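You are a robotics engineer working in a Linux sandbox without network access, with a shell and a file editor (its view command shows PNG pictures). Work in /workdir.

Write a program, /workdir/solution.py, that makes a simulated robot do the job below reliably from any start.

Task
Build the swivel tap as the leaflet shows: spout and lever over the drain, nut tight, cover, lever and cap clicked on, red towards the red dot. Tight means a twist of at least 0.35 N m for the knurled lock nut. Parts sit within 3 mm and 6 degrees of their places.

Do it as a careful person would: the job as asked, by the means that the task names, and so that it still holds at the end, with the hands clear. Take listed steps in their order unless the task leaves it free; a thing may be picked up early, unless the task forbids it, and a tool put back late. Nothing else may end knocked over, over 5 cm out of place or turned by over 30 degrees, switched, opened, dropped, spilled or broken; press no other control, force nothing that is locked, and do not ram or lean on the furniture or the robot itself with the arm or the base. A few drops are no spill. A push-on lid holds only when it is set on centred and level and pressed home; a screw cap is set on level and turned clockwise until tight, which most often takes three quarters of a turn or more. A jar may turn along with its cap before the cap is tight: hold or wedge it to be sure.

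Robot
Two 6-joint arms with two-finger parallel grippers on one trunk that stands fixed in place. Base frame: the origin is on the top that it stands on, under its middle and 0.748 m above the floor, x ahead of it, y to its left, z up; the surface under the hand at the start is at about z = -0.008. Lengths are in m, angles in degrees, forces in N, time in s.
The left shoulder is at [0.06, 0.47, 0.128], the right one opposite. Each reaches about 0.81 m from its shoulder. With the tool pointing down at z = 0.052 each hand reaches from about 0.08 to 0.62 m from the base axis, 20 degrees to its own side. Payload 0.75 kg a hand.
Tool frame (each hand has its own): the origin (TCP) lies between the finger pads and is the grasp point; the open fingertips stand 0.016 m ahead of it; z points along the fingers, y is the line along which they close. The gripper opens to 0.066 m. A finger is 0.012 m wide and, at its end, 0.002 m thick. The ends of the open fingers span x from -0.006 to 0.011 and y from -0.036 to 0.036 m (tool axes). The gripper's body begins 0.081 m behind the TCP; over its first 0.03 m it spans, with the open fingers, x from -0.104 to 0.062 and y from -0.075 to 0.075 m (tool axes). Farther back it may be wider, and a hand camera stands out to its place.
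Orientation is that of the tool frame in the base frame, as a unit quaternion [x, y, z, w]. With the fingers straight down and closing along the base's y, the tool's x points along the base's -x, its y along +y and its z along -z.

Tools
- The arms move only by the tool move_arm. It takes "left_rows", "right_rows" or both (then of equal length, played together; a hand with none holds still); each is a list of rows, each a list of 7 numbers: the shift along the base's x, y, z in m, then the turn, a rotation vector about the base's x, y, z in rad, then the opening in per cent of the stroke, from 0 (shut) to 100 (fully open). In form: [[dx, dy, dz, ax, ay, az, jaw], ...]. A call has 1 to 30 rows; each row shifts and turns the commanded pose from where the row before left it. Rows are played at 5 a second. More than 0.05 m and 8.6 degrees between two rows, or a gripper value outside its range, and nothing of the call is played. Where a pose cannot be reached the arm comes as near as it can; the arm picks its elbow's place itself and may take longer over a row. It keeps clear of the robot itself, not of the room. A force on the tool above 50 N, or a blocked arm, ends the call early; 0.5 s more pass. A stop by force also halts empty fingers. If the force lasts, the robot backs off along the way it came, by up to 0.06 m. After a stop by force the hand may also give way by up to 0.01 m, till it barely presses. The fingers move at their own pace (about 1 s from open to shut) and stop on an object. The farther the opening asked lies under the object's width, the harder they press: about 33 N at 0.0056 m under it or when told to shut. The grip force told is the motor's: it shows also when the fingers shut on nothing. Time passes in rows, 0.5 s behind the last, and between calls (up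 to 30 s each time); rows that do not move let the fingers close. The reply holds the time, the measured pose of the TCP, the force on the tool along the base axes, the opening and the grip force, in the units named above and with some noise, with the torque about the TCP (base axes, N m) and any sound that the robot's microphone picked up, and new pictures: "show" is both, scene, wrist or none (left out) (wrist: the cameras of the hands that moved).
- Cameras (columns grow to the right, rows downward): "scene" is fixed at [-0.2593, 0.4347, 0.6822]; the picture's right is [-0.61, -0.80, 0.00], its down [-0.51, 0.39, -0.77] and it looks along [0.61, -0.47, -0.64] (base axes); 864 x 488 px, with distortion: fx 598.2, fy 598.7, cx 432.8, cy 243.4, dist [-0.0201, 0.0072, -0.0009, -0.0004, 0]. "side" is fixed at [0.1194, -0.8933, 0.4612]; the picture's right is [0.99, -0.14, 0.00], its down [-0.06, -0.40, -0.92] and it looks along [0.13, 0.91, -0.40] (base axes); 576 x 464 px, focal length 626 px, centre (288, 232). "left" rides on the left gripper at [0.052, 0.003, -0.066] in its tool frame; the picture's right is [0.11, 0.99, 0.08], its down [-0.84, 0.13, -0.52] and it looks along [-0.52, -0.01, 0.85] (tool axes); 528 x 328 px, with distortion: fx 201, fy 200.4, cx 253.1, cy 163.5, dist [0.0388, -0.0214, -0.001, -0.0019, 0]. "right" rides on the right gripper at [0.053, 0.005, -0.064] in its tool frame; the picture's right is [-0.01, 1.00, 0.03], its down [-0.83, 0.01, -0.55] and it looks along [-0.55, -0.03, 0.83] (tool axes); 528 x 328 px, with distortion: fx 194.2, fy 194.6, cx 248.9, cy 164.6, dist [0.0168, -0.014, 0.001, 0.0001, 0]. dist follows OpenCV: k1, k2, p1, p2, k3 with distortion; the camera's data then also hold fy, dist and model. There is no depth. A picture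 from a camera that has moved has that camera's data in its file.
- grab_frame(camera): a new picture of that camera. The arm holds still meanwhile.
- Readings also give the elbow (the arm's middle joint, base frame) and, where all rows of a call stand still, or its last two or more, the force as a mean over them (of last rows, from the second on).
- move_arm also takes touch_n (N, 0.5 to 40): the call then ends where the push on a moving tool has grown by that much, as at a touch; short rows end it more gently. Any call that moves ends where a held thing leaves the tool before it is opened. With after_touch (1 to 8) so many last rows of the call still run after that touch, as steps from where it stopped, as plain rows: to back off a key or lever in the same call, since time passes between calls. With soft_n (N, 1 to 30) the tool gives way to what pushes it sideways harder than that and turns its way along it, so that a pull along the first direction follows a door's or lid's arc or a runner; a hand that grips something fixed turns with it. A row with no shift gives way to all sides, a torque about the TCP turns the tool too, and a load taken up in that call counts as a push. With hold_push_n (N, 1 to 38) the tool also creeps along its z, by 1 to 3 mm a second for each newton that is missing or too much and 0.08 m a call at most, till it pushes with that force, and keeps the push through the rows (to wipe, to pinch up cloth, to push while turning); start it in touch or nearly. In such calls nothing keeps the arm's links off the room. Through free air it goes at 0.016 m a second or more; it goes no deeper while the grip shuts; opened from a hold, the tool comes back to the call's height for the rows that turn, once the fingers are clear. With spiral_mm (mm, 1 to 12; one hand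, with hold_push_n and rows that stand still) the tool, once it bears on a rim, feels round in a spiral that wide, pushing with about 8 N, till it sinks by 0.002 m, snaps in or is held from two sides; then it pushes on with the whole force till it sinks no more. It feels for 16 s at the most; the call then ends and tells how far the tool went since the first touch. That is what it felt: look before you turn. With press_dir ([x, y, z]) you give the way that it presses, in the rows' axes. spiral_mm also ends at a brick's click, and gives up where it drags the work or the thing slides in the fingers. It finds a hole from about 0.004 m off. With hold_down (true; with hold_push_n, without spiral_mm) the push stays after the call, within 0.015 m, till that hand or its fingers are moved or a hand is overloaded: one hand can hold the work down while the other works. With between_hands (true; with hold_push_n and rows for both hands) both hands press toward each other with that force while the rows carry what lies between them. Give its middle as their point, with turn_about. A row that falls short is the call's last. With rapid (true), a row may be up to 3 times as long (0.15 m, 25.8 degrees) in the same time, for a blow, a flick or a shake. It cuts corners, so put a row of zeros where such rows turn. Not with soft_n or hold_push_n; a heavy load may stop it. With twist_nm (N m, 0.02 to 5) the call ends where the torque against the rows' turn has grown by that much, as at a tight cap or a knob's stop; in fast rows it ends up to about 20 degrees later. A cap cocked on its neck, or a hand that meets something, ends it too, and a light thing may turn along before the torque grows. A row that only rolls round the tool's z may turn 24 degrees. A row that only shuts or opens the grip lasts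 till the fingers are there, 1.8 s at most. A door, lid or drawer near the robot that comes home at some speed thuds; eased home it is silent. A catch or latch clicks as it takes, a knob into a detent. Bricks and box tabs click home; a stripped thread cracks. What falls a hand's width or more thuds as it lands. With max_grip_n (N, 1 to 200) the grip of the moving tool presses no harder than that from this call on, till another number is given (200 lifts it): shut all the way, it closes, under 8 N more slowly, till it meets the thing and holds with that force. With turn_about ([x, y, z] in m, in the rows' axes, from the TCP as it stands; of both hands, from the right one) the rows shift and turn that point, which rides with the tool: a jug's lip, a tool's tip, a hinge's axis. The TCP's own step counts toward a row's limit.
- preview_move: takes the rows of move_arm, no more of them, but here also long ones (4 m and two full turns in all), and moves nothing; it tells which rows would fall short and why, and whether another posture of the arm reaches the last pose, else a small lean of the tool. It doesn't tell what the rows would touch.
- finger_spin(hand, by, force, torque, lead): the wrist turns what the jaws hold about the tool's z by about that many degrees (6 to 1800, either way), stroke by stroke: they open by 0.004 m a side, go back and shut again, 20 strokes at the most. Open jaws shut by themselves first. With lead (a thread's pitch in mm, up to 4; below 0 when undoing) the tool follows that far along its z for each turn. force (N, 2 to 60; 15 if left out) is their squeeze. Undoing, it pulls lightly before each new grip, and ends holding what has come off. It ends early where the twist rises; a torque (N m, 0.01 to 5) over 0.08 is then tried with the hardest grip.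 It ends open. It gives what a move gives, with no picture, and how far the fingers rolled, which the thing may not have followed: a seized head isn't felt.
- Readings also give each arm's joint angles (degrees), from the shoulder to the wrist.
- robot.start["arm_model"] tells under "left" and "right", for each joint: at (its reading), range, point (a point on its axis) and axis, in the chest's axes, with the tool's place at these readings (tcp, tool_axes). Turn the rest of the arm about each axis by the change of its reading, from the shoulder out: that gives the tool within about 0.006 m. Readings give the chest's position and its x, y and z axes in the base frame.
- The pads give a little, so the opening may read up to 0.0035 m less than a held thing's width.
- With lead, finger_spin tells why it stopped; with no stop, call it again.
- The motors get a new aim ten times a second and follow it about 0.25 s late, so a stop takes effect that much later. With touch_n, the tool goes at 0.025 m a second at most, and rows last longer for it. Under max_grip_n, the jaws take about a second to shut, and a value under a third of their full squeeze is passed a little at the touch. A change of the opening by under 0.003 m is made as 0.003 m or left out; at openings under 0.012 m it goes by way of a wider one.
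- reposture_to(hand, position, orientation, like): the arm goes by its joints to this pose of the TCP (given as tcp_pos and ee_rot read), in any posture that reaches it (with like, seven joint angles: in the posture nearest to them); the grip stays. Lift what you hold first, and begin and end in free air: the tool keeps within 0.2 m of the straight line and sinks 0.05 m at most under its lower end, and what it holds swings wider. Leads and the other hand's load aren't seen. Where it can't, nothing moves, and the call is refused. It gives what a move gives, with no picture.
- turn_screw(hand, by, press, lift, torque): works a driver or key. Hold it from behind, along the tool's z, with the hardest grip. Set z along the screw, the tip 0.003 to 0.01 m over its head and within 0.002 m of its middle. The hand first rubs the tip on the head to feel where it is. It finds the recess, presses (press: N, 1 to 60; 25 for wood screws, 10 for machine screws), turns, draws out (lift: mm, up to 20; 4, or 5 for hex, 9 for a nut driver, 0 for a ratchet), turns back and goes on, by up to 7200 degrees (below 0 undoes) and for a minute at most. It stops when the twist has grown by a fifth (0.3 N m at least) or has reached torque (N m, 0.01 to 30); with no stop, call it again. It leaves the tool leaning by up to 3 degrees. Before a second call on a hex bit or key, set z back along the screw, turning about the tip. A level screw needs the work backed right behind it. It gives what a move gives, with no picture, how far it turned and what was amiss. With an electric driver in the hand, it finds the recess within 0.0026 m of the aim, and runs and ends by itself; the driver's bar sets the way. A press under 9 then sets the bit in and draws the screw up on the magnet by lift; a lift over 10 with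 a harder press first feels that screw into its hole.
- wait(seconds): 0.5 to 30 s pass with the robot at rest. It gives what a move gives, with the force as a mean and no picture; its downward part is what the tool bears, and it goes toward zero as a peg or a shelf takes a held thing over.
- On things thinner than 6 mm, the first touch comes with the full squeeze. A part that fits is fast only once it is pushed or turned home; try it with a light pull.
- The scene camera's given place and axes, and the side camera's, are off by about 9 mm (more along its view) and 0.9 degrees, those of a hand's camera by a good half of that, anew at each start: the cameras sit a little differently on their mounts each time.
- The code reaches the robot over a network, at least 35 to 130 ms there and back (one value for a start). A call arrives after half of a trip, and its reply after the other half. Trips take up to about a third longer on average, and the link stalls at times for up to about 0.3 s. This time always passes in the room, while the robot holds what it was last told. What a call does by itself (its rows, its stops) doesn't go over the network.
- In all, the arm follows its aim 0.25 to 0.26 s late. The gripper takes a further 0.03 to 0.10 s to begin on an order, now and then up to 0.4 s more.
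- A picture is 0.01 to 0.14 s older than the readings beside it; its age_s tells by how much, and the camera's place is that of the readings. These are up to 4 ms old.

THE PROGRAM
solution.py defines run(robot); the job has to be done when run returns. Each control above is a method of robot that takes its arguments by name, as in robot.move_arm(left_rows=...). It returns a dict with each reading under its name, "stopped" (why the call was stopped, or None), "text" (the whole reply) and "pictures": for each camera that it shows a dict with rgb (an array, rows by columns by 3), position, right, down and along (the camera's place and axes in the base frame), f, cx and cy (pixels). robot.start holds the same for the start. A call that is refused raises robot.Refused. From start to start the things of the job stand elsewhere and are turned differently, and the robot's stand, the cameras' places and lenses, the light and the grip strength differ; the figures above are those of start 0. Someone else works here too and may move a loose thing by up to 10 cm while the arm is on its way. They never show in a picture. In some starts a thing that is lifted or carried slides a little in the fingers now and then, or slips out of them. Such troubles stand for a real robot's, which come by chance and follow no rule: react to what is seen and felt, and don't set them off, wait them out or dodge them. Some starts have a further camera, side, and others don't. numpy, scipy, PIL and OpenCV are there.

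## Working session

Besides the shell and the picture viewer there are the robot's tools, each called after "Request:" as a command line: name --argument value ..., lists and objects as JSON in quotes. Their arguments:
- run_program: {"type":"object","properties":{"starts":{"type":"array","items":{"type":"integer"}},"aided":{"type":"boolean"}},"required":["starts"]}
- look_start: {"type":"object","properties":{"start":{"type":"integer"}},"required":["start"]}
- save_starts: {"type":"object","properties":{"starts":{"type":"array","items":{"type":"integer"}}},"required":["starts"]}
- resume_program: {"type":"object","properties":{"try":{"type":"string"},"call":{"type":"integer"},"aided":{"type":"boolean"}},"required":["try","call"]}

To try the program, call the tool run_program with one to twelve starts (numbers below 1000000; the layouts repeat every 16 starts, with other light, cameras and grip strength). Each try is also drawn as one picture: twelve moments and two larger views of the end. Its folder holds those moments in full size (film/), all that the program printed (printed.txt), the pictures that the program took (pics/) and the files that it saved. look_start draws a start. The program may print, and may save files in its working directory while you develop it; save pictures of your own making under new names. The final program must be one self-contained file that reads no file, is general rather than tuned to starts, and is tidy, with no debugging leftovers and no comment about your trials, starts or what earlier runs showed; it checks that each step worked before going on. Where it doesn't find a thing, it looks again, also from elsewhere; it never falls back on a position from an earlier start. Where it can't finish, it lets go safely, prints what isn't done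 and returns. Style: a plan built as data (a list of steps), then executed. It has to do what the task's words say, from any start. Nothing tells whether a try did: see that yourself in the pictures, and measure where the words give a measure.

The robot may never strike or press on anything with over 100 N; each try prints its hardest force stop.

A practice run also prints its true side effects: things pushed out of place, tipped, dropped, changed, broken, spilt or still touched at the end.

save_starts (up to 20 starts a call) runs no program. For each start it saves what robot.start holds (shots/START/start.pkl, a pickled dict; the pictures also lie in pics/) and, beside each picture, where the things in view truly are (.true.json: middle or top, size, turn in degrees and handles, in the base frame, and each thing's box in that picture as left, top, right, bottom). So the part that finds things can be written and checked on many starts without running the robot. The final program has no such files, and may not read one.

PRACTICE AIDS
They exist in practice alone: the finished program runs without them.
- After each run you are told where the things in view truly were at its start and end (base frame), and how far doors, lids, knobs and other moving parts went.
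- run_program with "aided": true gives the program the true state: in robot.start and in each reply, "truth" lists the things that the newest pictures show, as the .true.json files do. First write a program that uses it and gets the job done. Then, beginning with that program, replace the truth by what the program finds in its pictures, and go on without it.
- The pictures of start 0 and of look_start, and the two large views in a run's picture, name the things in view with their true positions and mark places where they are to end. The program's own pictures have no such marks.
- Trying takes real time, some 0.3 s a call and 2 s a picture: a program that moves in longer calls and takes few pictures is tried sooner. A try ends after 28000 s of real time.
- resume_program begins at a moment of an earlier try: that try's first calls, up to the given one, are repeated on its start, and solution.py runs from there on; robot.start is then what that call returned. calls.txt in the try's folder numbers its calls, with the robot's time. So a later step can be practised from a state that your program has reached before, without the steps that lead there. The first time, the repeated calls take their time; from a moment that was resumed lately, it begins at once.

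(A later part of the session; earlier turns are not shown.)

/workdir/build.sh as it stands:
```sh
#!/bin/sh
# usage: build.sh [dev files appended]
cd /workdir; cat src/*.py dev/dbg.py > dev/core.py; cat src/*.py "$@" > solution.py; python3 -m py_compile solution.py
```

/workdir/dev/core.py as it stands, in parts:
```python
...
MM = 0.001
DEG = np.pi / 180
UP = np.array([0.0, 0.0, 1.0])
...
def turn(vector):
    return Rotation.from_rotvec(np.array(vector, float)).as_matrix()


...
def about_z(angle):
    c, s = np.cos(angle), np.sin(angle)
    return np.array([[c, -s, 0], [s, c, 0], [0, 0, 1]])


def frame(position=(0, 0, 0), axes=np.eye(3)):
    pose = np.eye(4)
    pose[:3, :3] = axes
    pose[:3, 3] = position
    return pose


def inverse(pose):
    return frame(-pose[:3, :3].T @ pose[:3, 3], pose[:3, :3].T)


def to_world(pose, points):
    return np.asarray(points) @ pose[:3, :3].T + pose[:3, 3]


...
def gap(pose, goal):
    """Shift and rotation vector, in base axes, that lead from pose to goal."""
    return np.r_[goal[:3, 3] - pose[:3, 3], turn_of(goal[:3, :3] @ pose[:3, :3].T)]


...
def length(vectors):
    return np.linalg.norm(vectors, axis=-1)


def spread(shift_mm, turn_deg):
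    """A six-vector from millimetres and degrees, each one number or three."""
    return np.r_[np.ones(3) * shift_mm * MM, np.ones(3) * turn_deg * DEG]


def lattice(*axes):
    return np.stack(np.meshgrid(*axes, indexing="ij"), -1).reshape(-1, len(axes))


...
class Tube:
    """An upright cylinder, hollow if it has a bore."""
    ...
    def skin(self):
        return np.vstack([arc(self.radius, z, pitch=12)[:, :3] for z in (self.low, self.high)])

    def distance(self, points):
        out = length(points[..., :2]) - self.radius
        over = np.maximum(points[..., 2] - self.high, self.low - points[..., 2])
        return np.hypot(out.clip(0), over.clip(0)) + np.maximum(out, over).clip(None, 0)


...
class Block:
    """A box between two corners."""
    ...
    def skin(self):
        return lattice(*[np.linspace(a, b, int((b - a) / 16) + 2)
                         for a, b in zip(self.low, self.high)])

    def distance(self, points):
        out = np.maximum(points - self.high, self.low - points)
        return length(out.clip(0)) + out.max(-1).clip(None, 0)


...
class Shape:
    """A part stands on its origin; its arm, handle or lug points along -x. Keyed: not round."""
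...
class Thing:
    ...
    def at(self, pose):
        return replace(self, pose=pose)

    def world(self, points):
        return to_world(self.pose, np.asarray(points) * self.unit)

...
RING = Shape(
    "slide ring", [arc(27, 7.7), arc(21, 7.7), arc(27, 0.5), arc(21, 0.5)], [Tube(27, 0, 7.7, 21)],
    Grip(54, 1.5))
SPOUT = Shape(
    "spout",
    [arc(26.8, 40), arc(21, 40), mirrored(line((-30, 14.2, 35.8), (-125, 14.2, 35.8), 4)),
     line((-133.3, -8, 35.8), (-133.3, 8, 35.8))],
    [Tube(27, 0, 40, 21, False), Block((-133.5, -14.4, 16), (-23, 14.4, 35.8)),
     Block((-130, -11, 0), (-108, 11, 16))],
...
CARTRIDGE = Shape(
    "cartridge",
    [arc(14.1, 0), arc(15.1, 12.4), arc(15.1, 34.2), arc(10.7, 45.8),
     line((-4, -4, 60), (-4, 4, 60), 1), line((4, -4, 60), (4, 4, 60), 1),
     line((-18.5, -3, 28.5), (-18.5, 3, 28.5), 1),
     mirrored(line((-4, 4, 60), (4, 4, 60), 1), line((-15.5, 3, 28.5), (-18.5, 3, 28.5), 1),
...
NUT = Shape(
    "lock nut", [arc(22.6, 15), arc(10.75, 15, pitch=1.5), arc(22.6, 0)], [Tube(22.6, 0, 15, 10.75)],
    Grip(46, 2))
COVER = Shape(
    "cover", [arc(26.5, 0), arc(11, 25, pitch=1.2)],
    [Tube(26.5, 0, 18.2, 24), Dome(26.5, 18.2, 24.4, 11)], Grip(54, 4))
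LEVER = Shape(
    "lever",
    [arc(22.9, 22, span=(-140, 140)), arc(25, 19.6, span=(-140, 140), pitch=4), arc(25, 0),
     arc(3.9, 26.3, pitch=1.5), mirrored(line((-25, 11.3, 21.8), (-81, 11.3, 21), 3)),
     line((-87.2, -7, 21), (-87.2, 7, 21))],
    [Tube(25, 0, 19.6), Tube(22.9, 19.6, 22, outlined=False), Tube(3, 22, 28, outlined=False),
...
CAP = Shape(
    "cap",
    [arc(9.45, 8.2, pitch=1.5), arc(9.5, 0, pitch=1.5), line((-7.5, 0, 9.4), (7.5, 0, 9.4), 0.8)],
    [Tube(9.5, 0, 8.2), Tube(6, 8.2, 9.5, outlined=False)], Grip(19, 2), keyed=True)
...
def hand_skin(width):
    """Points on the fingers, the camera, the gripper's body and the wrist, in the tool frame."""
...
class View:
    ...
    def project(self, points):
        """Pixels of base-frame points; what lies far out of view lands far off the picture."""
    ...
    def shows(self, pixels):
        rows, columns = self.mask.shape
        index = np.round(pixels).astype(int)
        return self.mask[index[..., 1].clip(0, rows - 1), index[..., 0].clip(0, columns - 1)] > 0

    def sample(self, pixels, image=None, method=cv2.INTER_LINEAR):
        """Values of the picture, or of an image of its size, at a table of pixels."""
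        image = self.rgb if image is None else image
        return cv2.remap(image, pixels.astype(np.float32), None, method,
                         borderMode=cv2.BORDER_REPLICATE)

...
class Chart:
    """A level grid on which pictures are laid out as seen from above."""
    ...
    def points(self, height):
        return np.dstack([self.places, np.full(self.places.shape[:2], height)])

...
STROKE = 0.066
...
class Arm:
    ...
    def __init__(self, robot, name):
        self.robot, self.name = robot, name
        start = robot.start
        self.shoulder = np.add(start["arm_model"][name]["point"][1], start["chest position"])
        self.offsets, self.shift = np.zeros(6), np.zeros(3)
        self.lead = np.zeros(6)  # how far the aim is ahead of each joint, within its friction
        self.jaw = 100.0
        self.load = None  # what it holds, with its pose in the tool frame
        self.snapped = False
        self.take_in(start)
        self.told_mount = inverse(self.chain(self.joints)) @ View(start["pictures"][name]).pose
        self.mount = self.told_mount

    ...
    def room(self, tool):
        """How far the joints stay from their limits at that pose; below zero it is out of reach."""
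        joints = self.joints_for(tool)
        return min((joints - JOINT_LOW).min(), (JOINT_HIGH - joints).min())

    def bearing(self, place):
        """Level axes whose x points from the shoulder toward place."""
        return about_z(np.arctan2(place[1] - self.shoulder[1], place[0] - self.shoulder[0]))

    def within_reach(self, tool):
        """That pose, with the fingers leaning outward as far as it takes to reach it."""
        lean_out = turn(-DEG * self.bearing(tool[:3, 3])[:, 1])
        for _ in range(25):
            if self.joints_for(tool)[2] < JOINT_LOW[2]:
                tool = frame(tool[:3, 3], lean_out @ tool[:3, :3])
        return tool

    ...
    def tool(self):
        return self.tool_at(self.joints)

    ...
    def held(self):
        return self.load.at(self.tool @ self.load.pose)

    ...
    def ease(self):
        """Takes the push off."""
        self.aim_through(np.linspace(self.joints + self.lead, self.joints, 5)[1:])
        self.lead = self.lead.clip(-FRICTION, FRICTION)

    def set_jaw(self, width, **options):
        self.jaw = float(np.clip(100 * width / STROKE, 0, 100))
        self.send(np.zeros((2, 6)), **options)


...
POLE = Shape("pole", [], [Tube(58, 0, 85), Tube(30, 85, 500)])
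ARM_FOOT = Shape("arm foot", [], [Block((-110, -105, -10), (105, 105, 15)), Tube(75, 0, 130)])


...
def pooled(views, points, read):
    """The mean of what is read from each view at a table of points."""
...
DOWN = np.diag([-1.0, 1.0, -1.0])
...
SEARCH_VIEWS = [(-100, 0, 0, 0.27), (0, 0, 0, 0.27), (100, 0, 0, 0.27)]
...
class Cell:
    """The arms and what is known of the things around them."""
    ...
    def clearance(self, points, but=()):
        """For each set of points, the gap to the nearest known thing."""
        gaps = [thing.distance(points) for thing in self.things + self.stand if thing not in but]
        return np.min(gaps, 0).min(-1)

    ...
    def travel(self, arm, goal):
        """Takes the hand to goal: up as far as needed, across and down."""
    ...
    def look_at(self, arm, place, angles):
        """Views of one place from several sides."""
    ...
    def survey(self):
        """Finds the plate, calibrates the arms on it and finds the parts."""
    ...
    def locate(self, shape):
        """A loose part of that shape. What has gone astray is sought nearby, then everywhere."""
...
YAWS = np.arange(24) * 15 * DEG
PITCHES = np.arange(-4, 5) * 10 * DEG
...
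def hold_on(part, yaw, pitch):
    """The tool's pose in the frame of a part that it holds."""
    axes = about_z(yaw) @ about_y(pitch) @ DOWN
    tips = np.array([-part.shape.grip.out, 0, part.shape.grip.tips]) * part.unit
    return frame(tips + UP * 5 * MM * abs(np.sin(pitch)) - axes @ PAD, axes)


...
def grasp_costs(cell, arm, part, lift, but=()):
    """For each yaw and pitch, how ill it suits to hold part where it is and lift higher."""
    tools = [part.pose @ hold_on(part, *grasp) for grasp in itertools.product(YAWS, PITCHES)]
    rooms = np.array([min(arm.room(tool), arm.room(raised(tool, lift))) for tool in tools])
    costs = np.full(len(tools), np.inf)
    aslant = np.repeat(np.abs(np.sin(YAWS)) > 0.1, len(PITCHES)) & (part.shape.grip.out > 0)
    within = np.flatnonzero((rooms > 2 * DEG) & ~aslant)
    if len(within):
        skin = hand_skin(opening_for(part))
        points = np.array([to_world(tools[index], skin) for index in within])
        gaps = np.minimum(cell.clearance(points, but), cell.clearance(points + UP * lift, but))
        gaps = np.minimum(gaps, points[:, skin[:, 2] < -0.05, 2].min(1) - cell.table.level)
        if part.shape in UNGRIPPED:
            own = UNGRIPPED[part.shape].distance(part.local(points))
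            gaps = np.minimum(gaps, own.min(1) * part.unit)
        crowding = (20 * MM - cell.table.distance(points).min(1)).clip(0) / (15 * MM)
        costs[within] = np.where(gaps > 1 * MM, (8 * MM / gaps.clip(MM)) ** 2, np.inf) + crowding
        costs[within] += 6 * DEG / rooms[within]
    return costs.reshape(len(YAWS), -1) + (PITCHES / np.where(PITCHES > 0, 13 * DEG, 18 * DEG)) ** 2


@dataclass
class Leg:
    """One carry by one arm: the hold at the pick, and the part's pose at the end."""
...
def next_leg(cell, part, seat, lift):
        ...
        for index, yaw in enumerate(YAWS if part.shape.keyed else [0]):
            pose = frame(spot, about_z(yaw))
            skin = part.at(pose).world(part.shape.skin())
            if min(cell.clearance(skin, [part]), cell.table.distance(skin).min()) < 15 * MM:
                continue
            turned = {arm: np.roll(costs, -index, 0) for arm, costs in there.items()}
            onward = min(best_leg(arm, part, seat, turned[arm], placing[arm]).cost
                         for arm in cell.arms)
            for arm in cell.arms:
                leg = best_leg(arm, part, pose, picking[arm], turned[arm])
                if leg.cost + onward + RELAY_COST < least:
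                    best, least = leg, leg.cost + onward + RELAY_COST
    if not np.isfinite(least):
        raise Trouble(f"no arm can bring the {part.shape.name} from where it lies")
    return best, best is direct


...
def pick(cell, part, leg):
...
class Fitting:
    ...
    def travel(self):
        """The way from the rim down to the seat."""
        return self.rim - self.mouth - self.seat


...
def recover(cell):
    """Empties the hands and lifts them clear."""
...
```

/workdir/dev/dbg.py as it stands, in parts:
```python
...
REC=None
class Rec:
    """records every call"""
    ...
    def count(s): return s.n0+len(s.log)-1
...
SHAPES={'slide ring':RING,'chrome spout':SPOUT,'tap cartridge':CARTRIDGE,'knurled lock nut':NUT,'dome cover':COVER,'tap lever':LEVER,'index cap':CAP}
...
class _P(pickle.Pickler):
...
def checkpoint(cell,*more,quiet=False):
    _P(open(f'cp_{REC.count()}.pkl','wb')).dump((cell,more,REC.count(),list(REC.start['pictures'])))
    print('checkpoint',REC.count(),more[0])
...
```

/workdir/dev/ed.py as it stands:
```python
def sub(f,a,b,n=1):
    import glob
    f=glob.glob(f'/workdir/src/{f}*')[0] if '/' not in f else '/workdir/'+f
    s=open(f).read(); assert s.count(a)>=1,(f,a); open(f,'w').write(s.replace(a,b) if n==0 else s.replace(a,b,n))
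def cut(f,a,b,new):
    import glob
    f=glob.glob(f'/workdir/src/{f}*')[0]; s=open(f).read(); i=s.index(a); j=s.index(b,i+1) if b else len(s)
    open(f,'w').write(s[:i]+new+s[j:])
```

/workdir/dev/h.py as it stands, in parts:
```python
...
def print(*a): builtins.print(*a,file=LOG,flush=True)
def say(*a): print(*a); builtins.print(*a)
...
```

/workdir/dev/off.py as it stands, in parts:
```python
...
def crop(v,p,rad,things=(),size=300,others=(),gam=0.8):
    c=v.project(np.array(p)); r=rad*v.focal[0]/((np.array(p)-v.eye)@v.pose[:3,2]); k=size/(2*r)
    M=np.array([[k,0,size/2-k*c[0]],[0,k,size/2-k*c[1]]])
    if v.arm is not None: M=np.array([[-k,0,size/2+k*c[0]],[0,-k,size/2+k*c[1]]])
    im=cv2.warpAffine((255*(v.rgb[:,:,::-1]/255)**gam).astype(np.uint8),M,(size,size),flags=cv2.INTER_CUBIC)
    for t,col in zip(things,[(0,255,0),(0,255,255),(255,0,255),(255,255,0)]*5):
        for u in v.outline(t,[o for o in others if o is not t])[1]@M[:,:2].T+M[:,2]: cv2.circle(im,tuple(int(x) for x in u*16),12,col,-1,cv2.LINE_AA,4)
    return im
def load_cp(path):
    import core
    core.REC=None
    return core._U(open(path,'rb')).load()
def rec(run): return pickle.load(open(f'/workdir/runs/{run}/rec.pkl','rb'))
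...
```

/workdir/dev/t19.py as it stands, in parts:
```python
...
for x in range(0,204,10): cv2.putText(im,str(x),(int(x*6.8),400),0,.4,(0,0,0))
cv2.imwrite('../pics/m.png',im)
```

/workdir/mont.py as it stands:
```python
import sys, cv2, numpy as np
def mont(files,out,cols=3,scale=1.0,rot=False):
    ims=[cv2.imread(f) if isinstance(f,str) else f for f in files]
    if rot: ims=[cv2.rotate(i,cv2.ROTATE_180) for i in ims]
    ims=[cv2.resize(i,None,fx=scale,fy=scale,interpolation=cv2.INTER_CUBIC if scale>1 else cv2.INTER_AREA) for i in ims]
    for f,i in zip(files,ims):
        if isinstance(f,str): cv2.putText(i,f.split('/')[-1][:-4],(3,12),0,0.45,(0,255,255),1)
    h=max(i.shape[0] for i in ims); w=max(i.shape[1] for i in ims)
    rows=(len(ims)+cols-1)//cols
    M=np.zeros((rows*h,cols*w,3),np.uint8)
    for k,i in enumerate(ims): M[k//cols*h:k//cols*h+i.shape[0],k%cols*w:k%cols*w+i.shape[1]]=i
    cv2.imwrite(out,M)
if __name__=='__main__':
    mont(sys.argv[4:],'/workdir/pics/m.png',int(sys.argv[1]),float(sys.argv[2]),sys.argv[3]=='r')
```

View /workdir/pics/m.png

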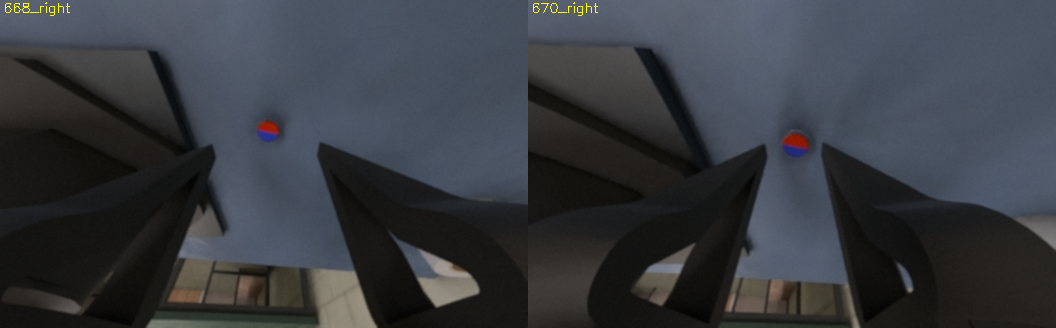

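```bash
cd /workdir/dev && cat > e3.py <<'EOF'
from ed import *
sub('55','''ARM_FOOT = Shape("arm foot", [], [Block((-110, -105, -10), (105, 105, 15)), Tube(75, 0, 130)])''',
'''ARM_FOOT = Shape(
    "arm foot", [], [Block((-110, -105, -10), (105, 105, 15)), Tube(115, 0, 90), Tube(80, 0, 140)])''')
sub('40','''        self.snapped = False
''','''        self.snapped = False
        self.mishaps = []  # tool poses at which something went wrong
''')
sub('70','''        costs[within] += 6 * DEG / rooms[within]
''','''        costs[within] += 6 * DEG / rooms[within]
    for mishap, index in itertools.product(arm.mishaps, within):
        costs[index] += 5 * np.exp(-length(gap(mishap, tools[index]) / spread(70, 40)) ** 2)
''')
sub('90','''    for arm in cell.arms:
        with suppress(Trouble):
            arm.ease()''','''    for arm in cell.arms:
        arm.mishaps.append(arm.tool)
        with suppress(Trouble):
            arm.ease()''')
EOF
python3 e3.py; cat > x3.py <<'EOF'
def dump(cell,name,*more):
    _P(open(name,'wb')).dump((cell,more,REC.count(),list(REC.start['pictures'])))
def toss(cell,shape,mode,rng):
    """leaves a part in an odd pose"""
    part=cell.locate(shape); best=None
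    for arm in cell.arms:
        c=grasp_costs(cell,arm,part,80*MM,[part])
        if mode=='flip': c=c+20*(np.abs(PITCHES)<29*DEG)
        for k in np.argsort(c,axis=None)[:6]:
            i,j=np.unravel_index(k,c.shape); hold=hold_on(part,YAWS[i],PITCHES[j])
            if not np.isfinite(c[i,j]): continue
            for _ in range(250):
                tilt={'flip':rng.uniform(115,150),'side':rng.uniform(65,95)}.get(mode,rng.uniform(0,12))*DEG
                a=rng.uniform(0,6.28)
                if mode=='edge': spot=cell.plate.world([rng.uniform(-150,0),rng.choice([-1,1])*rng.uniform(66,84),0])
                elif mode=='plate': spot=cell.plate.world([rng.uniform(-140,-80),rng.uniform(-45,45),0])
                else: spot=cell.table.spots[rng.integers(len(cell.table.spots))]
                if mode in('flip','side') and (abs(spot[1])>0.36 or spot[0]<0.17 or cell.clearance(spot[None])<60*MM): continue
                R=about_z(rng.uniform(0,6.28))@turn(tilt*about_z(a)[0])
                P=frame(spot+UP*(0.11 if mode=='flip' else 0.075)-R@hold[:3,3],R); T=P@hold
                if arm.room(T)<5*DEG: continue
                pts=np.vstack([to_world(T,hand_skin(STROKE)),part.at(P).world(shape.skin())])
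                if pts[:,2].min()<cell.level+10*MM or cell.clearance(pts,[part])<15*MM or cell.table.distance(pts).min()<0: continue
                cost=c[i,j]-(tilt*20 if mode=='flip' else 0)
                if not best or cost<best[0]: best=cost,Leg(0,arm,hold,P)
    leg=best[1]; arm=leg.arm; pick(cell,part,leg); cell.travel(arm,leg.goal@inverse(arm.load.pose))
    arm.set_jaw(STROKE); cell.lost_at,arm.load=arm.held.position,None
    cell.travel(arm,arm.within_reach(frame((*arm.tool[:2,3],0.22),arm.bearing(arm.tool[:3,3])@DOWN)))
    return arm
def run(robot):
    r=Rec(robot); cell=Cell(r); cell.survey(); checkpoint(cell,1)
    seed=int(r.start['truth'][0]['centre'][0]*1000); rng=np.random.default_rng(seed)
    for shape in [CAP,LEVER,COVER,NUT,CARTRIDGE,SPOUT,RING]:
        mode=rng.choice(['edge','plate'] if shape is RING else ['flip','flip','side','side','edge','plate'])
        try:
            arm=toss(cell,shape,mode,rng); checkpoint(cell,shape.name)
            place,cell.lost_at=cell.lost_at*[1,1,0],None
            views=cell.look_at(arm,place,SEARCH_VIEWS); r.grab_frame(camera='scene')
            t=min((t for t in r.truth if SHAPES.get(t['name']) is shape),key=lambda t:length(t['centre']-place),default=None)
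            dump(cell,f'drop_{r.count()}.pkl',shape,mode,place,views,t)
            say(shape.name,mode,t and (t['tilt'],int(length((t['centre']-place)[:2])/MM)))
        except Trouble as e: say(shape.name,e); recover(cell)
        except Exception: say(traceback.format_exc()[-300:]); recover(cell)
EOF
cd ..; ./build.sh dev/dbg.py dev/h.py dev/x3.py
```

```text
(no output)
```

Request:
run_program --starts '[1,3,4,7,11,13]' --aided true

```text
start 1: the program ran to its end; ended at 430 s after 166 calls; force stops 0; side effects: none; picture: runs/042_start1/film.png
truly, at the start (base frame, m): slide ring middle [0.295, 0.434, -0.002], turned 24.0 degrees; chrome spout middle [0.385, -0.091, 0.014], turned 172.0 degrees; slide ring middle [0.068, 0.179, -0.002], turned 104.0 degrees; tap cartridge middle [0.311, 0.25, 0.025], turned -107.0 degrees; knurled lock nut middle [0.23, -0.33, 0.001], turned 120.0 degrees; dome cover middle [0.113, -0.305, 0.006], turned -176.0 degrees; tap lever middle [0.438, 0.23, 0.008], turned -57.0 degrees; index cap middle [0.205, -0.036, -0.002], turned 56.0 degrees; plumbing toolbox lid middle [0.711, 0.508, 0.172], turned to -0.0 degrees (shut 0.0, open 105.0); duct tape middle [0.566, -0.433, 0.019], turned -115.0 degrees; plumbing toolbox middle [0.712, 0.508, 0.059], turned -96.0 degrees
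truly, at the end (base frame, m): slide ring middle [0.295, 0.434, -0.002], turned 24.0 degrees; chrome spout middle [0.249, 0.07, 0.025], turned -171.0 degrees; slide ring middle [0.273, 0.095, 0.03], turned -40.0 degrees; tap cartridge middle [0.32, 0.157, 0.035], turned 42.0 degrees; knurled lock nut middle [0.258, -0.273, 0.001], turned 118.0 degrees; dome cover middle [0.113, -0.305, 0.006], turned -176.0 degrees; tap lever middle [0.438, 0.23, 0.008], turned -57.0 degrees; index cap middle [0.205, -0.036, -0.002], turned 56.0 degrees; duct tape middle [0.566, -0.433, 0.019], turned -115.0 degrees; leaflet middle [0.651, 0.002, 0.124], turned -96.0 degrees
truly, parts that move: plumbing toolbox lid turns from 0 (shut) to 105 (open) degrees: -0 at the start, -0 to -0 on the way, -0 at the end
lution.py", line 2030, in run
    arm=toss(cell,shape,mode,rng); checkpoint(cell,shape.name)
  File "solution.py", line 2020, in toss
    leg=best[1]; arm=leg.arm; pick(cell,part,leg); cell.travel(arm,leg.goal@inverse(arm.load.pose))
        ~~~~^^^
TypeError: 'NoneType' object is not subscriptable

lution.py", line 2030, in run
    arm=toss(cell,shape,mode,rng); checkpoint(cell,shape.name)
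  File "solution.py", line 2020, in toss
    leg=best[1]; arm=leg.arm; pick(cell,part,leg); cell.travel(arm,leg.goal@inverse(arm.load.pose))
        ~~~~^^^
TypeError: 'NoneType' object is not subscriptable

lution.py", line 2030, in run
    arm=toss(cell,shape,mode,rng); checkpoint(cell,shape.name)
  File "solution.py", line 2020, in toss
    leg=best[1]; arm=leg.arm; pick(cell,part,leg); cell.travel(arm,leg.goal@inverse(arm.load.pose))
        ~~~~^^^
TypeError: 'NoneType' object is not subscriptable

lock nut the lock nut is not where it was seen
cartridge edge (0, 4)
spout plate (0, 47)
slide ring plate (61, 7)

start 3: the program ran to its end; ended at 543 s after 211 calls; force stops 0; side effects: none; picture: runs/042_start3/film.png
truly, at the start (base frame, m): slide ring middle [0.087, 0.131, -0.003], turned -87.0 degrees; chrome spout middle [0.255, 0.269, 0.015], turned 82.0 degrees; slide ring middle [0.122, 0.328, -0.003], turned 150.0 degrees; tap cartridge middle [0.085, 0.048, 0.025], turned 111.0 degrees; knurled lock nut middle [0.096, -0.2, 0.001], turned 50.0 degrees; dome cover middle [0.297, -0.337, 0.006], turned -138.0 degrees; tap lever middle [0.233, -0.233, 0.008], turned 33.0 degrees; index cap middle [0.166, -0.314, -0.002], turned 146.0 degrees; leaflet middle [0.549, -0.109, 0.131], turned -81.0 degrees; plumbing toolbox lid middle [0.616, 0.42, 0.171], turned to -0.0 degrees (shut 0.0, open 105.0)
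truly, at the end (base frame, m): 
truly, parts that move: plumbing toolbox lid turns from 0 (shut) to 105 (open) degrees: -0 at the start, -0 to -0 on the way, -0 at the end
cap the right arm cannot reach [0.178 0.142 0.22 ]
lever plate (0, 59)
cover edge (0, 28)
lution.py", line 2030, in run
    arm=toss(cell,shape,mode,rng); checkpoint(cell,shape.name)
  File "solution.py", line 2020, in toss
    leg=best[1]; arm=leg.arm; pick(cell,part,leg); cell.travel(arm,leg.goal@inverse(arm.load.pose))
        ~~~~^^^
TypeError: 'NoneType' object is not subscriptable

cartridge edge (0, 88)
spout flip (0, 145)
slide ring plate (0, 160)

start 4: the program ran to its end; ended at 429 s after 175 calls; force stops 0; side effects: none; picture: runs/042_start4/film.png
truly, at the start (base frame, m): slide ring middle [0.157, -0.034, 0.001], turned 33.0 degrees; chrome spout middle [0.234, 0.309, 0.016], turned 168.0 degrees; slide ring middle [0.319, 0.325, 0.001], turned 128.0 degrees; tap cartridge middle [0.478, 0.081, 0.025], turned 133.0 degrees; knurled lock nut middle [0.375, -0.282, 0.004], turned -115.0 degrees; dome cover middle [0.322, -0.098, 0.008], turned -18.0 degrees; tap lever middle [0.402, 0.156, 0.01], turned -36.0 degrees; index cap middle [0.139, -0.089, 0.001], turned -19.0 degrees; leaflet middle [0.658, -0.009, 0.138], turned -92.0 degrees
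truly, at the end (base frame, m): 
truly, parts that move: plumbing toolbox lid turns from 0 (shut) to 105 (open) degrees: -0 at the start, -0 to -0 on the way, -0 at the end
lution.py", line 2030, in run
    arm=toss(cell,shape,mode,rng); checkpoint(cell,shape.name)
  File "solution.py", line 2020, in toss
    leg=best[1]; arm=leg.arm; pick(cell,part,leg); cell.travel(arm,leg.goal@inverse(arm.load.pose))
        ~~~~^^^
TypeError: 'NoneType' object is not subscriptable

lution.py", line 2030, in run
    arm=toss(cell,shape,mode,rng); checkpoint(cell,shape.name)
  File "solution.py", line 2020, in toss
    leg=best[1]; arm=leg.arm; pick(cell,part,leg); cell.travel(arm,leg.goal@inverse(arm.load.pose))
        ~~~~^^^
TypeError: 'NoneType' object is not subscriptable

lution.py", line 2030, in run
    arm=toss(cell,shape,mode,rng); checkpoint(cell,shape.name)
  File "solution.py", line 2020, in toss
    leg=best[1]; arm=leg.arm; pick(cell,part,leg); cell.travel(arm,leg.goal@inverse(arm.load.pose))
        ~~~~^^^
TypeError: 'NoneType' object is not subscriptable

lock nut edge (10, 3)
cartridge side (0, 202)
spout stopped in row 6 (left hand): the held thing left the tool; the commanded pose is now the measured one
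slide ring edge (0, 198)

start 7: the program ran to its end; ended at 489 s after 190 calls; force stops 0; side effects: none; picture: runs/042_start7/film.png
truly, at the start (base frame, m): slide ring middle [0.397, 0.024, -0.004], turned -178.0 degrees; chrome spout middle [0.278, 0.315, 0.012], turned -13.0 degrees; slide ring middle [0.039, 0.285, -0.004], turned -24.0 degrees; tap cartridge middle [0.293, -0.056, 0.021], turned -111.0 degrees; knurled lock nut middle [0.273, -0.177, -0.001], turned -94.0 degrees; dome cover middle [0.352, -0.368, 0.004], turned 136.0 degrees; tap lever middle [0.363, -0.132, 0.006], turned -110.0 degrees; index cap middle [0.098, -0.213, -0.003], turned -48.0 degrees; leaflet middle [0.588, -0.016, 0.119], turned -98.0 degrees; plumbing toolbox lid middle [0.578, 0.479, 0.154], turned to -0.0 degrees (shut 0.0, open 105.0)
truly, at the end (base frame, m): 
truly, parts that move: plumbing toolbox lid turns from 0 (shut) to 105 (open) degrees: -0 at the start, -0 to -0 on the way, -0 at the end
cap plate (0, 23)
lever side (0, 69)
cover plate (180, 59)
lock nut side (0, 127)
lution.py", line 2030, in run
    arm=toss(cell,shape,mode,rng); checkpoint(cell,shape.name)
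  File "solution.py", line 2020, in toss
    leg=best[1]; arm=leg.arm; pick(cell,part,leg); cell.travel(arm,leg.goal@inverse(arm.load.pose))
        ~~~~^^^
TypeError: 'NoneType' object is not subscriptable

lution.py", line 2030, in run
    arm=toss(cell,shape,mode,rng); checkpoint(cell,shape.name)
  File "solution.py", line 2020, in toss
    leg=best[1]; arm=leg.arm; pick(cell,part,leg); cell.travel(arm,leg.goal@inverse(arm.load.pose))
        ~~~~^^^
TypeError: 'NoneType' object is not subscriptable

slide ring stopped in row 21 (left hand): the held thing left the tool; the commanded pose is now the measured one

start 11: the program ran to its end; ended at 560 s after 220 calls; force stops 0; side effects: none; picture: runs/042_start11/film.png
truly, at the start (base frame, m): slide ring middle [0.106, 0.237, 0.002], turned 85.0 degrees; chrome spout middle [0.268, 0.306, 0.018], turned -50.0 degrees; slide ring middle [0.222, 0.413, 0.002], turned 78.0 degrees; tap cartridge middle [0.058, 0.135, 0.028], turned 100.0 degrees; knurled lock nut middle [0.162, -0.266, 0.006], turned -105.0 degrees; dome cover middle [0.255, -0.064, 0.011], turned -164.0 degrees; tap lever middle [0.345, -0.216, 0.012], turned 174.0 degrees; index cap middle [0.164, -0.159, 0.003], turned -108.0 degrees; leaflet middle [0.578, 0.094, 0.14], turned -76.0 degrees; plumbing toolbox lid middle [0.516, 0.58, 0.17], turned to -0.0 degrees (shut 0.0, open 105.0); plumbing toolbox middle [0.517, 0.58, 0.062], turned -77.0 degrees
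truly, at the end (base frame, m): 
truly, parts that move: plumbing toolbox lid turns from 0 (shut) to 105 (open) degrees: -0 at the start, -0 to -0 on the way, -0 at the end
cap the cap is not where it was seen
lever side (0, 60)
cover side (79, 14)
lock nut side (0, 237)
cartridge flip (0, 496)
spout plate (0, 210)
slide ring edge (0, 247)

start 13: the program ran to its end; ended at 439 s after 175 calls; force stops 0; side effects: none; picture: runs/042_start13/film.png
truly, at the start (base frame, m): slide ring middle [0.18, 0.024, -0.004], turned 6.0 degrees; chrome spout middle [0.338, 0.231, 0.012], turned 177.0 degrees; slide ring middle [0.17, 0.187, -0.004], turned -39.0 degrees; tap cartridge middle [0.206, -0.499, 0.022], turned -99.0 degrees; knurled lock nut middle [0.441, -0.067, 0.0], turned -15.0 degrees; dome cover middle [0.022, -0.266, 0.004], turned -49.0 degrees; tap lever middle [0.342, -0.256, 0.006], turned -160.0 degrees; index cap middle [0.187, -0.294, -0.003], turned 104.0 degrees; leaflet middle [0.6, -0.111, 0.123], turned -96.0 degrees; plumbing toolbox lid middle [0.576, 0.373, 0.148], turned to -0.0 degrees (shut 0.0, open 105.0); plumbing toolbox middle [0.577, 0.373, 0.05], turned -107.0 degrees
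truly, at the end (base frame, m): slide ring middle [0.317, 0.027, -0.004], turned -32.0 degrees; chrome spout middle [0.294, 0.387, 0.014], turned 179.0 degrees; slide ring middle [0.17, 0.187, -0.004], turned -39.0 degrees; tap cartridge middle [0.237, -0.073, 0.032], turned 0.0 degrees; knurled lock nut middle [0.441, -0.067, 0.0], turned -15.0 degrees; dome cover middle [0.216, -0.285, 0.009], turned -80.0 degrees; tap lever middle [0.342, -0.256, 0.006], turned -160.0 degrees; index cap middle [0.185, -0.294, -0.003], turned 105.0 degrees; leaflet middle [0.6, -0.111, 0.123], turned -96.0 degrees; duct tape middle [0.592, -0.598, 0.015], turned 137.0 degrees
truly, parts that move: plumbing toolbox lid turns from 0 (shut) to 105 (open) degrees: -0 at the start, -0 to -0 on the way, -0 at the end
lution.py", line 2030, in run
    arm=toss(cell,shape,mode,rng); checkpoint(cell,shape.name)
  File "solution.py", line 2020, in toss
    leg=best[1]; arm=leg.arm; pick(cell,part,leg); cell.travel(arm,leg.goal@inverse(arm.load.pose))
        ~~~~^^^
TypeError: 'NoneType' object is not subscriptable

lution.py", line 2030, in run
    arm=toss(cell,shape,mode,rng); checkpoint(cell,shape.name)
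  File "solution.py", line 2020, in toss
    leg=best[1]; arm=leg.arm; pick(cell,part,leg); cell.travel(arm,leg.goal@inverse(arm.load.pose))
        ~~~~^^^
TypeError: 'NoneType' object is not subscriptable

cover side (168, 65)
lution.py", line 2030, in run
    arm=toss(cell,shape,mode,rng); checkpoint(cell,shape.name)
  File "solution.py", line 2020, in toss
    leg=best[1]; arm=leg.arm; pick(cell,part,leg); cell.travel(arm,leg.goal@inverse(arm.load.pose))
        ~~~~^^^
TypeError: 'NoneType' object is not subscriptable

cartridge plate (3, 2)
spout side (90, 53)
slide ring edge (180, 48)
```

```bash
cd /workdir/dev && cat > t40.py <<'EOF'
from off import *
from core import *
ims=[]
for f in sorted(glob.glob(f'../runs/{sys.argv[1]}/drop_*.pkl'),key=lambda f:(f.split('drop')[0],int(f.split('_')[-1][:-4]))):
    cell,(shape,mode,place,views,t),n,_=load_cp(f)
    if not t or not views: print(f,'none'); continue
    c=np.array(t['centre']); print(f[8:],shape.name,mode,place[:2],c,t['tilt'],len(views))
    v=max(views,key=lambda v:v.shows(v.project(c+lattice([-.03,0,.03],[-.03,0,.03],[0]))).sum())
    im=crop(v,c,0.08,size=190); cv2.putText(im,f'{f.split("start")[1].replace("/drop","")[:-4]} {shape.name[-5:]} {t["tilt"]}',(2,12),0,.4,(0,255,255)); ims.append(im)
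mont(ims,'../pics/m.png',8)
EOF
python3 t40.py '042*'
```

```text
042_start1/drop_120.pkl cartridge edge [0.3157 0.1561] [0.32  0.157 0.035] 0 3
042_start1/drop_143.pkl spout plate [0.2397 0.0233] [0.249 0.07  0.025] 0 3
042_start1/drop_166.pkl slide ring plate [0.2807 0.0955] [0.273 0.095 0.03 ] 61 3
042_start11/drop_101.pkl lever side [ 0.5234 -0.2113] [ 0.464 -0.201  0.012] 0 3
042_start11/drop_127.pkl cover side [ 0.5254 -0.3483] [ 0.514 -0.34   0.067] 79 3
042_start11/drop_150.pkl lock nut side [ 0.399  -0.2873] [ 0.162 -0.266  0.006] 0 3
042_start11/drop_179.pkl cartridge flip [ 0.4899 -0.1103] [0.058 0.135 0.028] 0 3
042_start11/drop_200.pkl spout plate [0.2272 0.0991] [0.268 0.306 0.018] 0 3
042_start11/drop_220.pkl slide ring edge [0.2373 0.0273] [0.106 0.237 0.002] 0 3
042_start13/drop_101.pkl cover side [ 0.2669 -0.3264] [ 0.216 -0.285  0.009] 168 3
042_start13/drop_129.pkl cartridge plate [ 0.2347 -0.0727] [ 0.237 -0.073  0.032] 3 3
042_start13/drop_153.pkl spout side [0.2405 0.3891] [0.294 0.387 0.014] 90 3
042_start13/drop_175.pkl slide ring edge [ 0.3165 -0.0212] [ 0.317  0.027 -0.004] 180 3
042_start3/drop_111.pkl lever plate [ 0.2087 -0.0299] [ 0.237 -0.082  0.019] 0 3
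042_start3/drop_132.pkl cover edge [0.1636 0.0868] [0.167 0.115 0.006] 0 3
042_start3/drop_164.pkl cartridge edge [0.1724 0.0637] [0.085 0.048 0.025] 0 3
042_start3/drop_188.pkl spout flip [0.3769 0.1891] [0.255 0.269 0.015] 0 3
042_start3/drop_211.pkl slide ring plate [0.2055 0.0223] [ 0.087  0.131 -0.003] 0 3
042_start4/drop_108.pkl lock nut edge [ 0.2865 -0.027 ] [ 0.287 -0.024  0.071] 10 3
042_start4/drop_133.pkl cartridge side [0.3098 0.1931] [0.478 0.081 0.025] 0 3
042_start4/drop_175.pkl slide ring edge [0.2884 0.1292] [0.319 0.325 0.001] 0 3
042_start7/drop_91.pkl cap plate [0.1725 0.0798] [0.177 0.103 0.006] 0 3
042_start7/drop_117.pkl lever side [ 0.1957 -0.1875] [ 0.252 -0.229  0.006] 0 3
042_start7/drop_138.pkl cover plate [0.155  0.0261] [0.108 0.063 0.004] 180 3
042_start7/drop_160.pkl lock nut side [ 0.1681 -0.2499] [ 0.273 -0.177 -0.001] 0 3
```

View /workdir/pics/m.png

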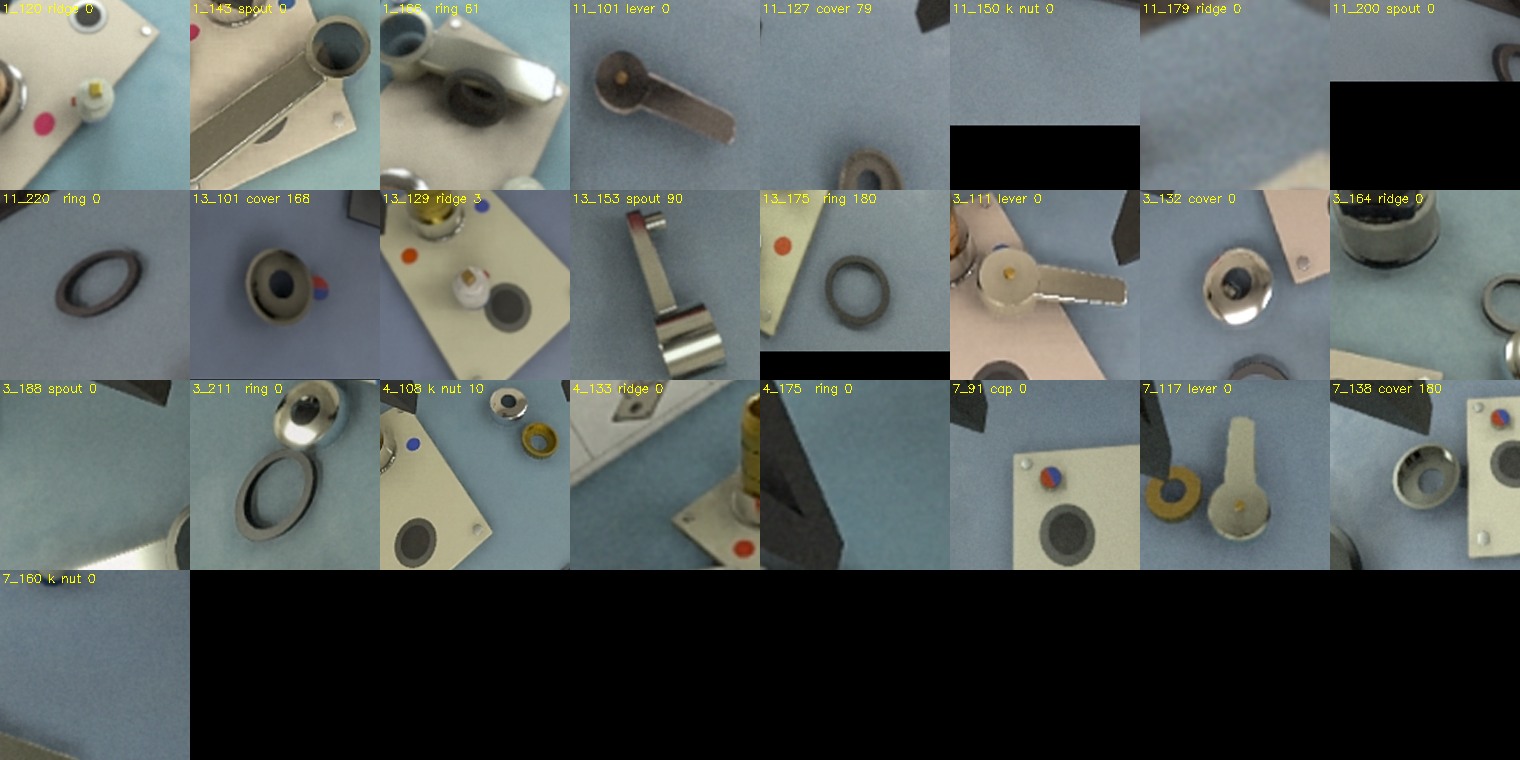

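```bash
cd /workdir/dev && python3 - <<'EOF'
from off import *
import itertools
for d in ['037_start6','037_start9','037_start11','037_start7']:
    L=rec(d); s=[(k,len(list(g))) for k,g in itertools.groupby(len(e[2].get('truth') or [])>0 for e in L)]
    print(d,s[:12])
EOF
tail -32 ../runs/042_start11/log.txt | cut -c1-170 | grep -v "own\|measure"
```

```text
037_start6 [(True, 622)]
037_start9 [(True, 648)]
037_start11 [(True, 584)]
037_start7 [(True, 2), (False, 41), (True, 24), (False, 16), (True, 33), (False, 10), (True, 33), (False, 12), (True, 91), (False, 15), (True, 23), (False, 97)]
checkpoint 120 cover
cover side (79, 14)
[136] closed [0.1 -0.6 0.9 | -0.0 -0.2 0.3] r w45.3 g33 F[-3. -5. 12.]
[138] load lock nut [1.1 -0.7 3.1 | -0.0 0.0 0.0] 0.84/109 lean 0.1 true-est [ -7.   0. -25.] yaw -0 tilt 0 r w45.3 g32 F[-0. -3.  0.]
checkpoint 143 lock nut
lock nut side (0, 237)
[164] closed [0.0 0.5 0.0 | 0.0 0.0 -0.3] r w29.0 g34 F[-1. -2. -0.]
[166]   firm cartridge [0.5 -0.8 -1.5 | -0.3 0.0 -3.2] 0.53/156 lean 1.4 true-est [ -3.   2. -12.] yaw 3 tilt 0
[166] load cartridge [1.1 -1.2 -2.0 | -1.5 -1.7 -3.2] 0.69/157 lean 3.1 true-est [ -3.   3. -12.] yaw 3 tilt 0 r w20.0 g33 F[-1. -2. -3.]
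   [170]>> heard: thud
checkpoint 172 cartridge
cartridge flip (0, 496)
[188] closed [0.8 0.1 0.6 | 0.1 -0.0 -0.1] l w31.7 g34 F[0. 0. 0.]
[190] load spout [-0.2 -0.4 1.2 | -0.0 0.1 -0.1] 0.74/144 lean 0.6 true-est [ -1.  -2. -22.] yaw -0 tilt 0 l w31.7 g33 F[-3.  1. -6.]
checkpoint 193 spout
spout plate (0, 210)
[207] closed [1.1 -0.7 0.7 | 0.2 -0.1 0.2] l w51.5 g33 F[0. 2. 0.]
[209] load slide ring [0.4 0.1 1.2 | 0.0 -0.1 0.0] 0.79/165 lean 0.3 true-est [ -2.  -1. -25.] yaw 0 tilt 0 l w51.5 g33 F[-2.  1.  1.]
checkpoint 213 slide ring
slide ring edge (0, 247)
```

View /workdir/runs/039_start106/film.png

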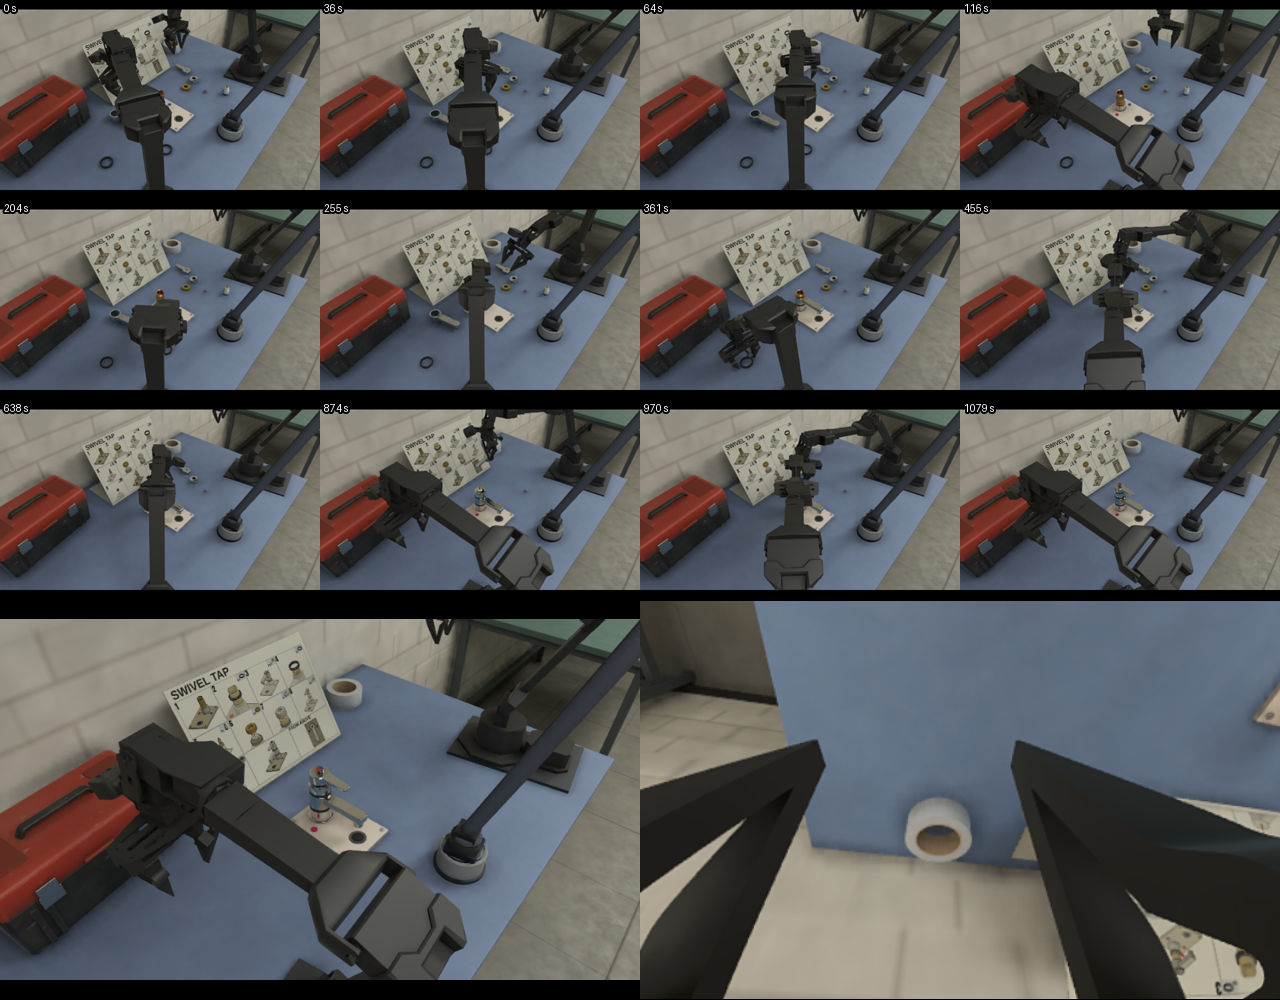

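```bash
cd /workdir/dev && python3 - <<'EOF'
from off import *
T=[];F=[]
for d in glob.glob('../runs/03[47]*/rec.pkl'):
    L=pickle.load(open(d,'rb')); last=None; f=[];t=[]
    for n,k,r in L:
        if 'left_tcp_pos' in r: last=r
        (t if r.get('truth') else f).append(np.r_[last['left_joint angles'][:2],last['left_elbow']])
    if f: f=np.array(f);t=np.array(t);print(d[8:20],np.round(L[0][2]['pictures']['scene']['position'],2),len(f),'j1 range F',f[:,0].min(),f[:,0].max(),'T',t[:,0].min(),t[:,0].max(), np.histogram(f[:,0],np.arange(-20,110,15))[0],np.histogram(t[:,0],np.arange(-20,110,15))[0])
    else: print(d[8:20],np.round(L[0][2]['pictures']['scene']['position'],2))
EOF
```

```text
034_start5/r [-0.38  0.67  1.09]
037_start11/ [-0.41  0.42  0.81]
037_start9/r [-0.2  -0.49  0.95]
037_start6/r [-0.03 -0.54  0.93]
037_start12/ [ 0.45 -0.73  0.69]
037_start8/r [-0.15 -0.39  0.88]
034_start3/r [-0.34  0.44  0.79] 100 j1 range F 2.6 97.5 T 2.6 68.3 [ 0 25  0  2 16 30 14 13] [  0 173   1  56 176 126   0   0]
037_start15/ [-0.22  0.33  0.97]
034_start4/r [-0.02  0.6   0.82]
037_start7/r [-0.36 -0.63  0.72] 205 j1 range F 2.0 95.6 T 2.0 64.7 [  0  55   0  14  16 104   5  11] [  0  69 105 111   1  92   0   0]
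037_start13/ [-0.37  0.8   0.83]
034_start1/r [-0.37 -0.56  0.73]
```

```bash
cd /workdir/dev && python3 - <<'EOF'
from off import *
from core import *
ims=[]
for k in '11_127 11_150 11_179 11_200 11_220 3_164 3_188 3_211 4_108 4_133 4_175 7_160'.split():
    a,b=k.split('_'); cell,(shape,mode,place,views,t),n,_=load_cp(f'../runs/042_start{a}/drop_{b}.pkl')
    ch=Chart(place[:2]-.16,place[:2]+.16,1.25*MM)
    im=pooled(views,ch.points(cell.level+.01),lambda v,p:v.sample(p))
    im=np.ascontiguousarray((255*(im[:,:,::-1]/255)**.8).astype(np.uint8)); cv2.putText(im,f'{k} {shape.name} {mode}',(2,12),0,.4,(0,255,255)); ims.append(im)
mont(ims,'../pics/m.png',6)
EOF
```

```text
(no output)
```

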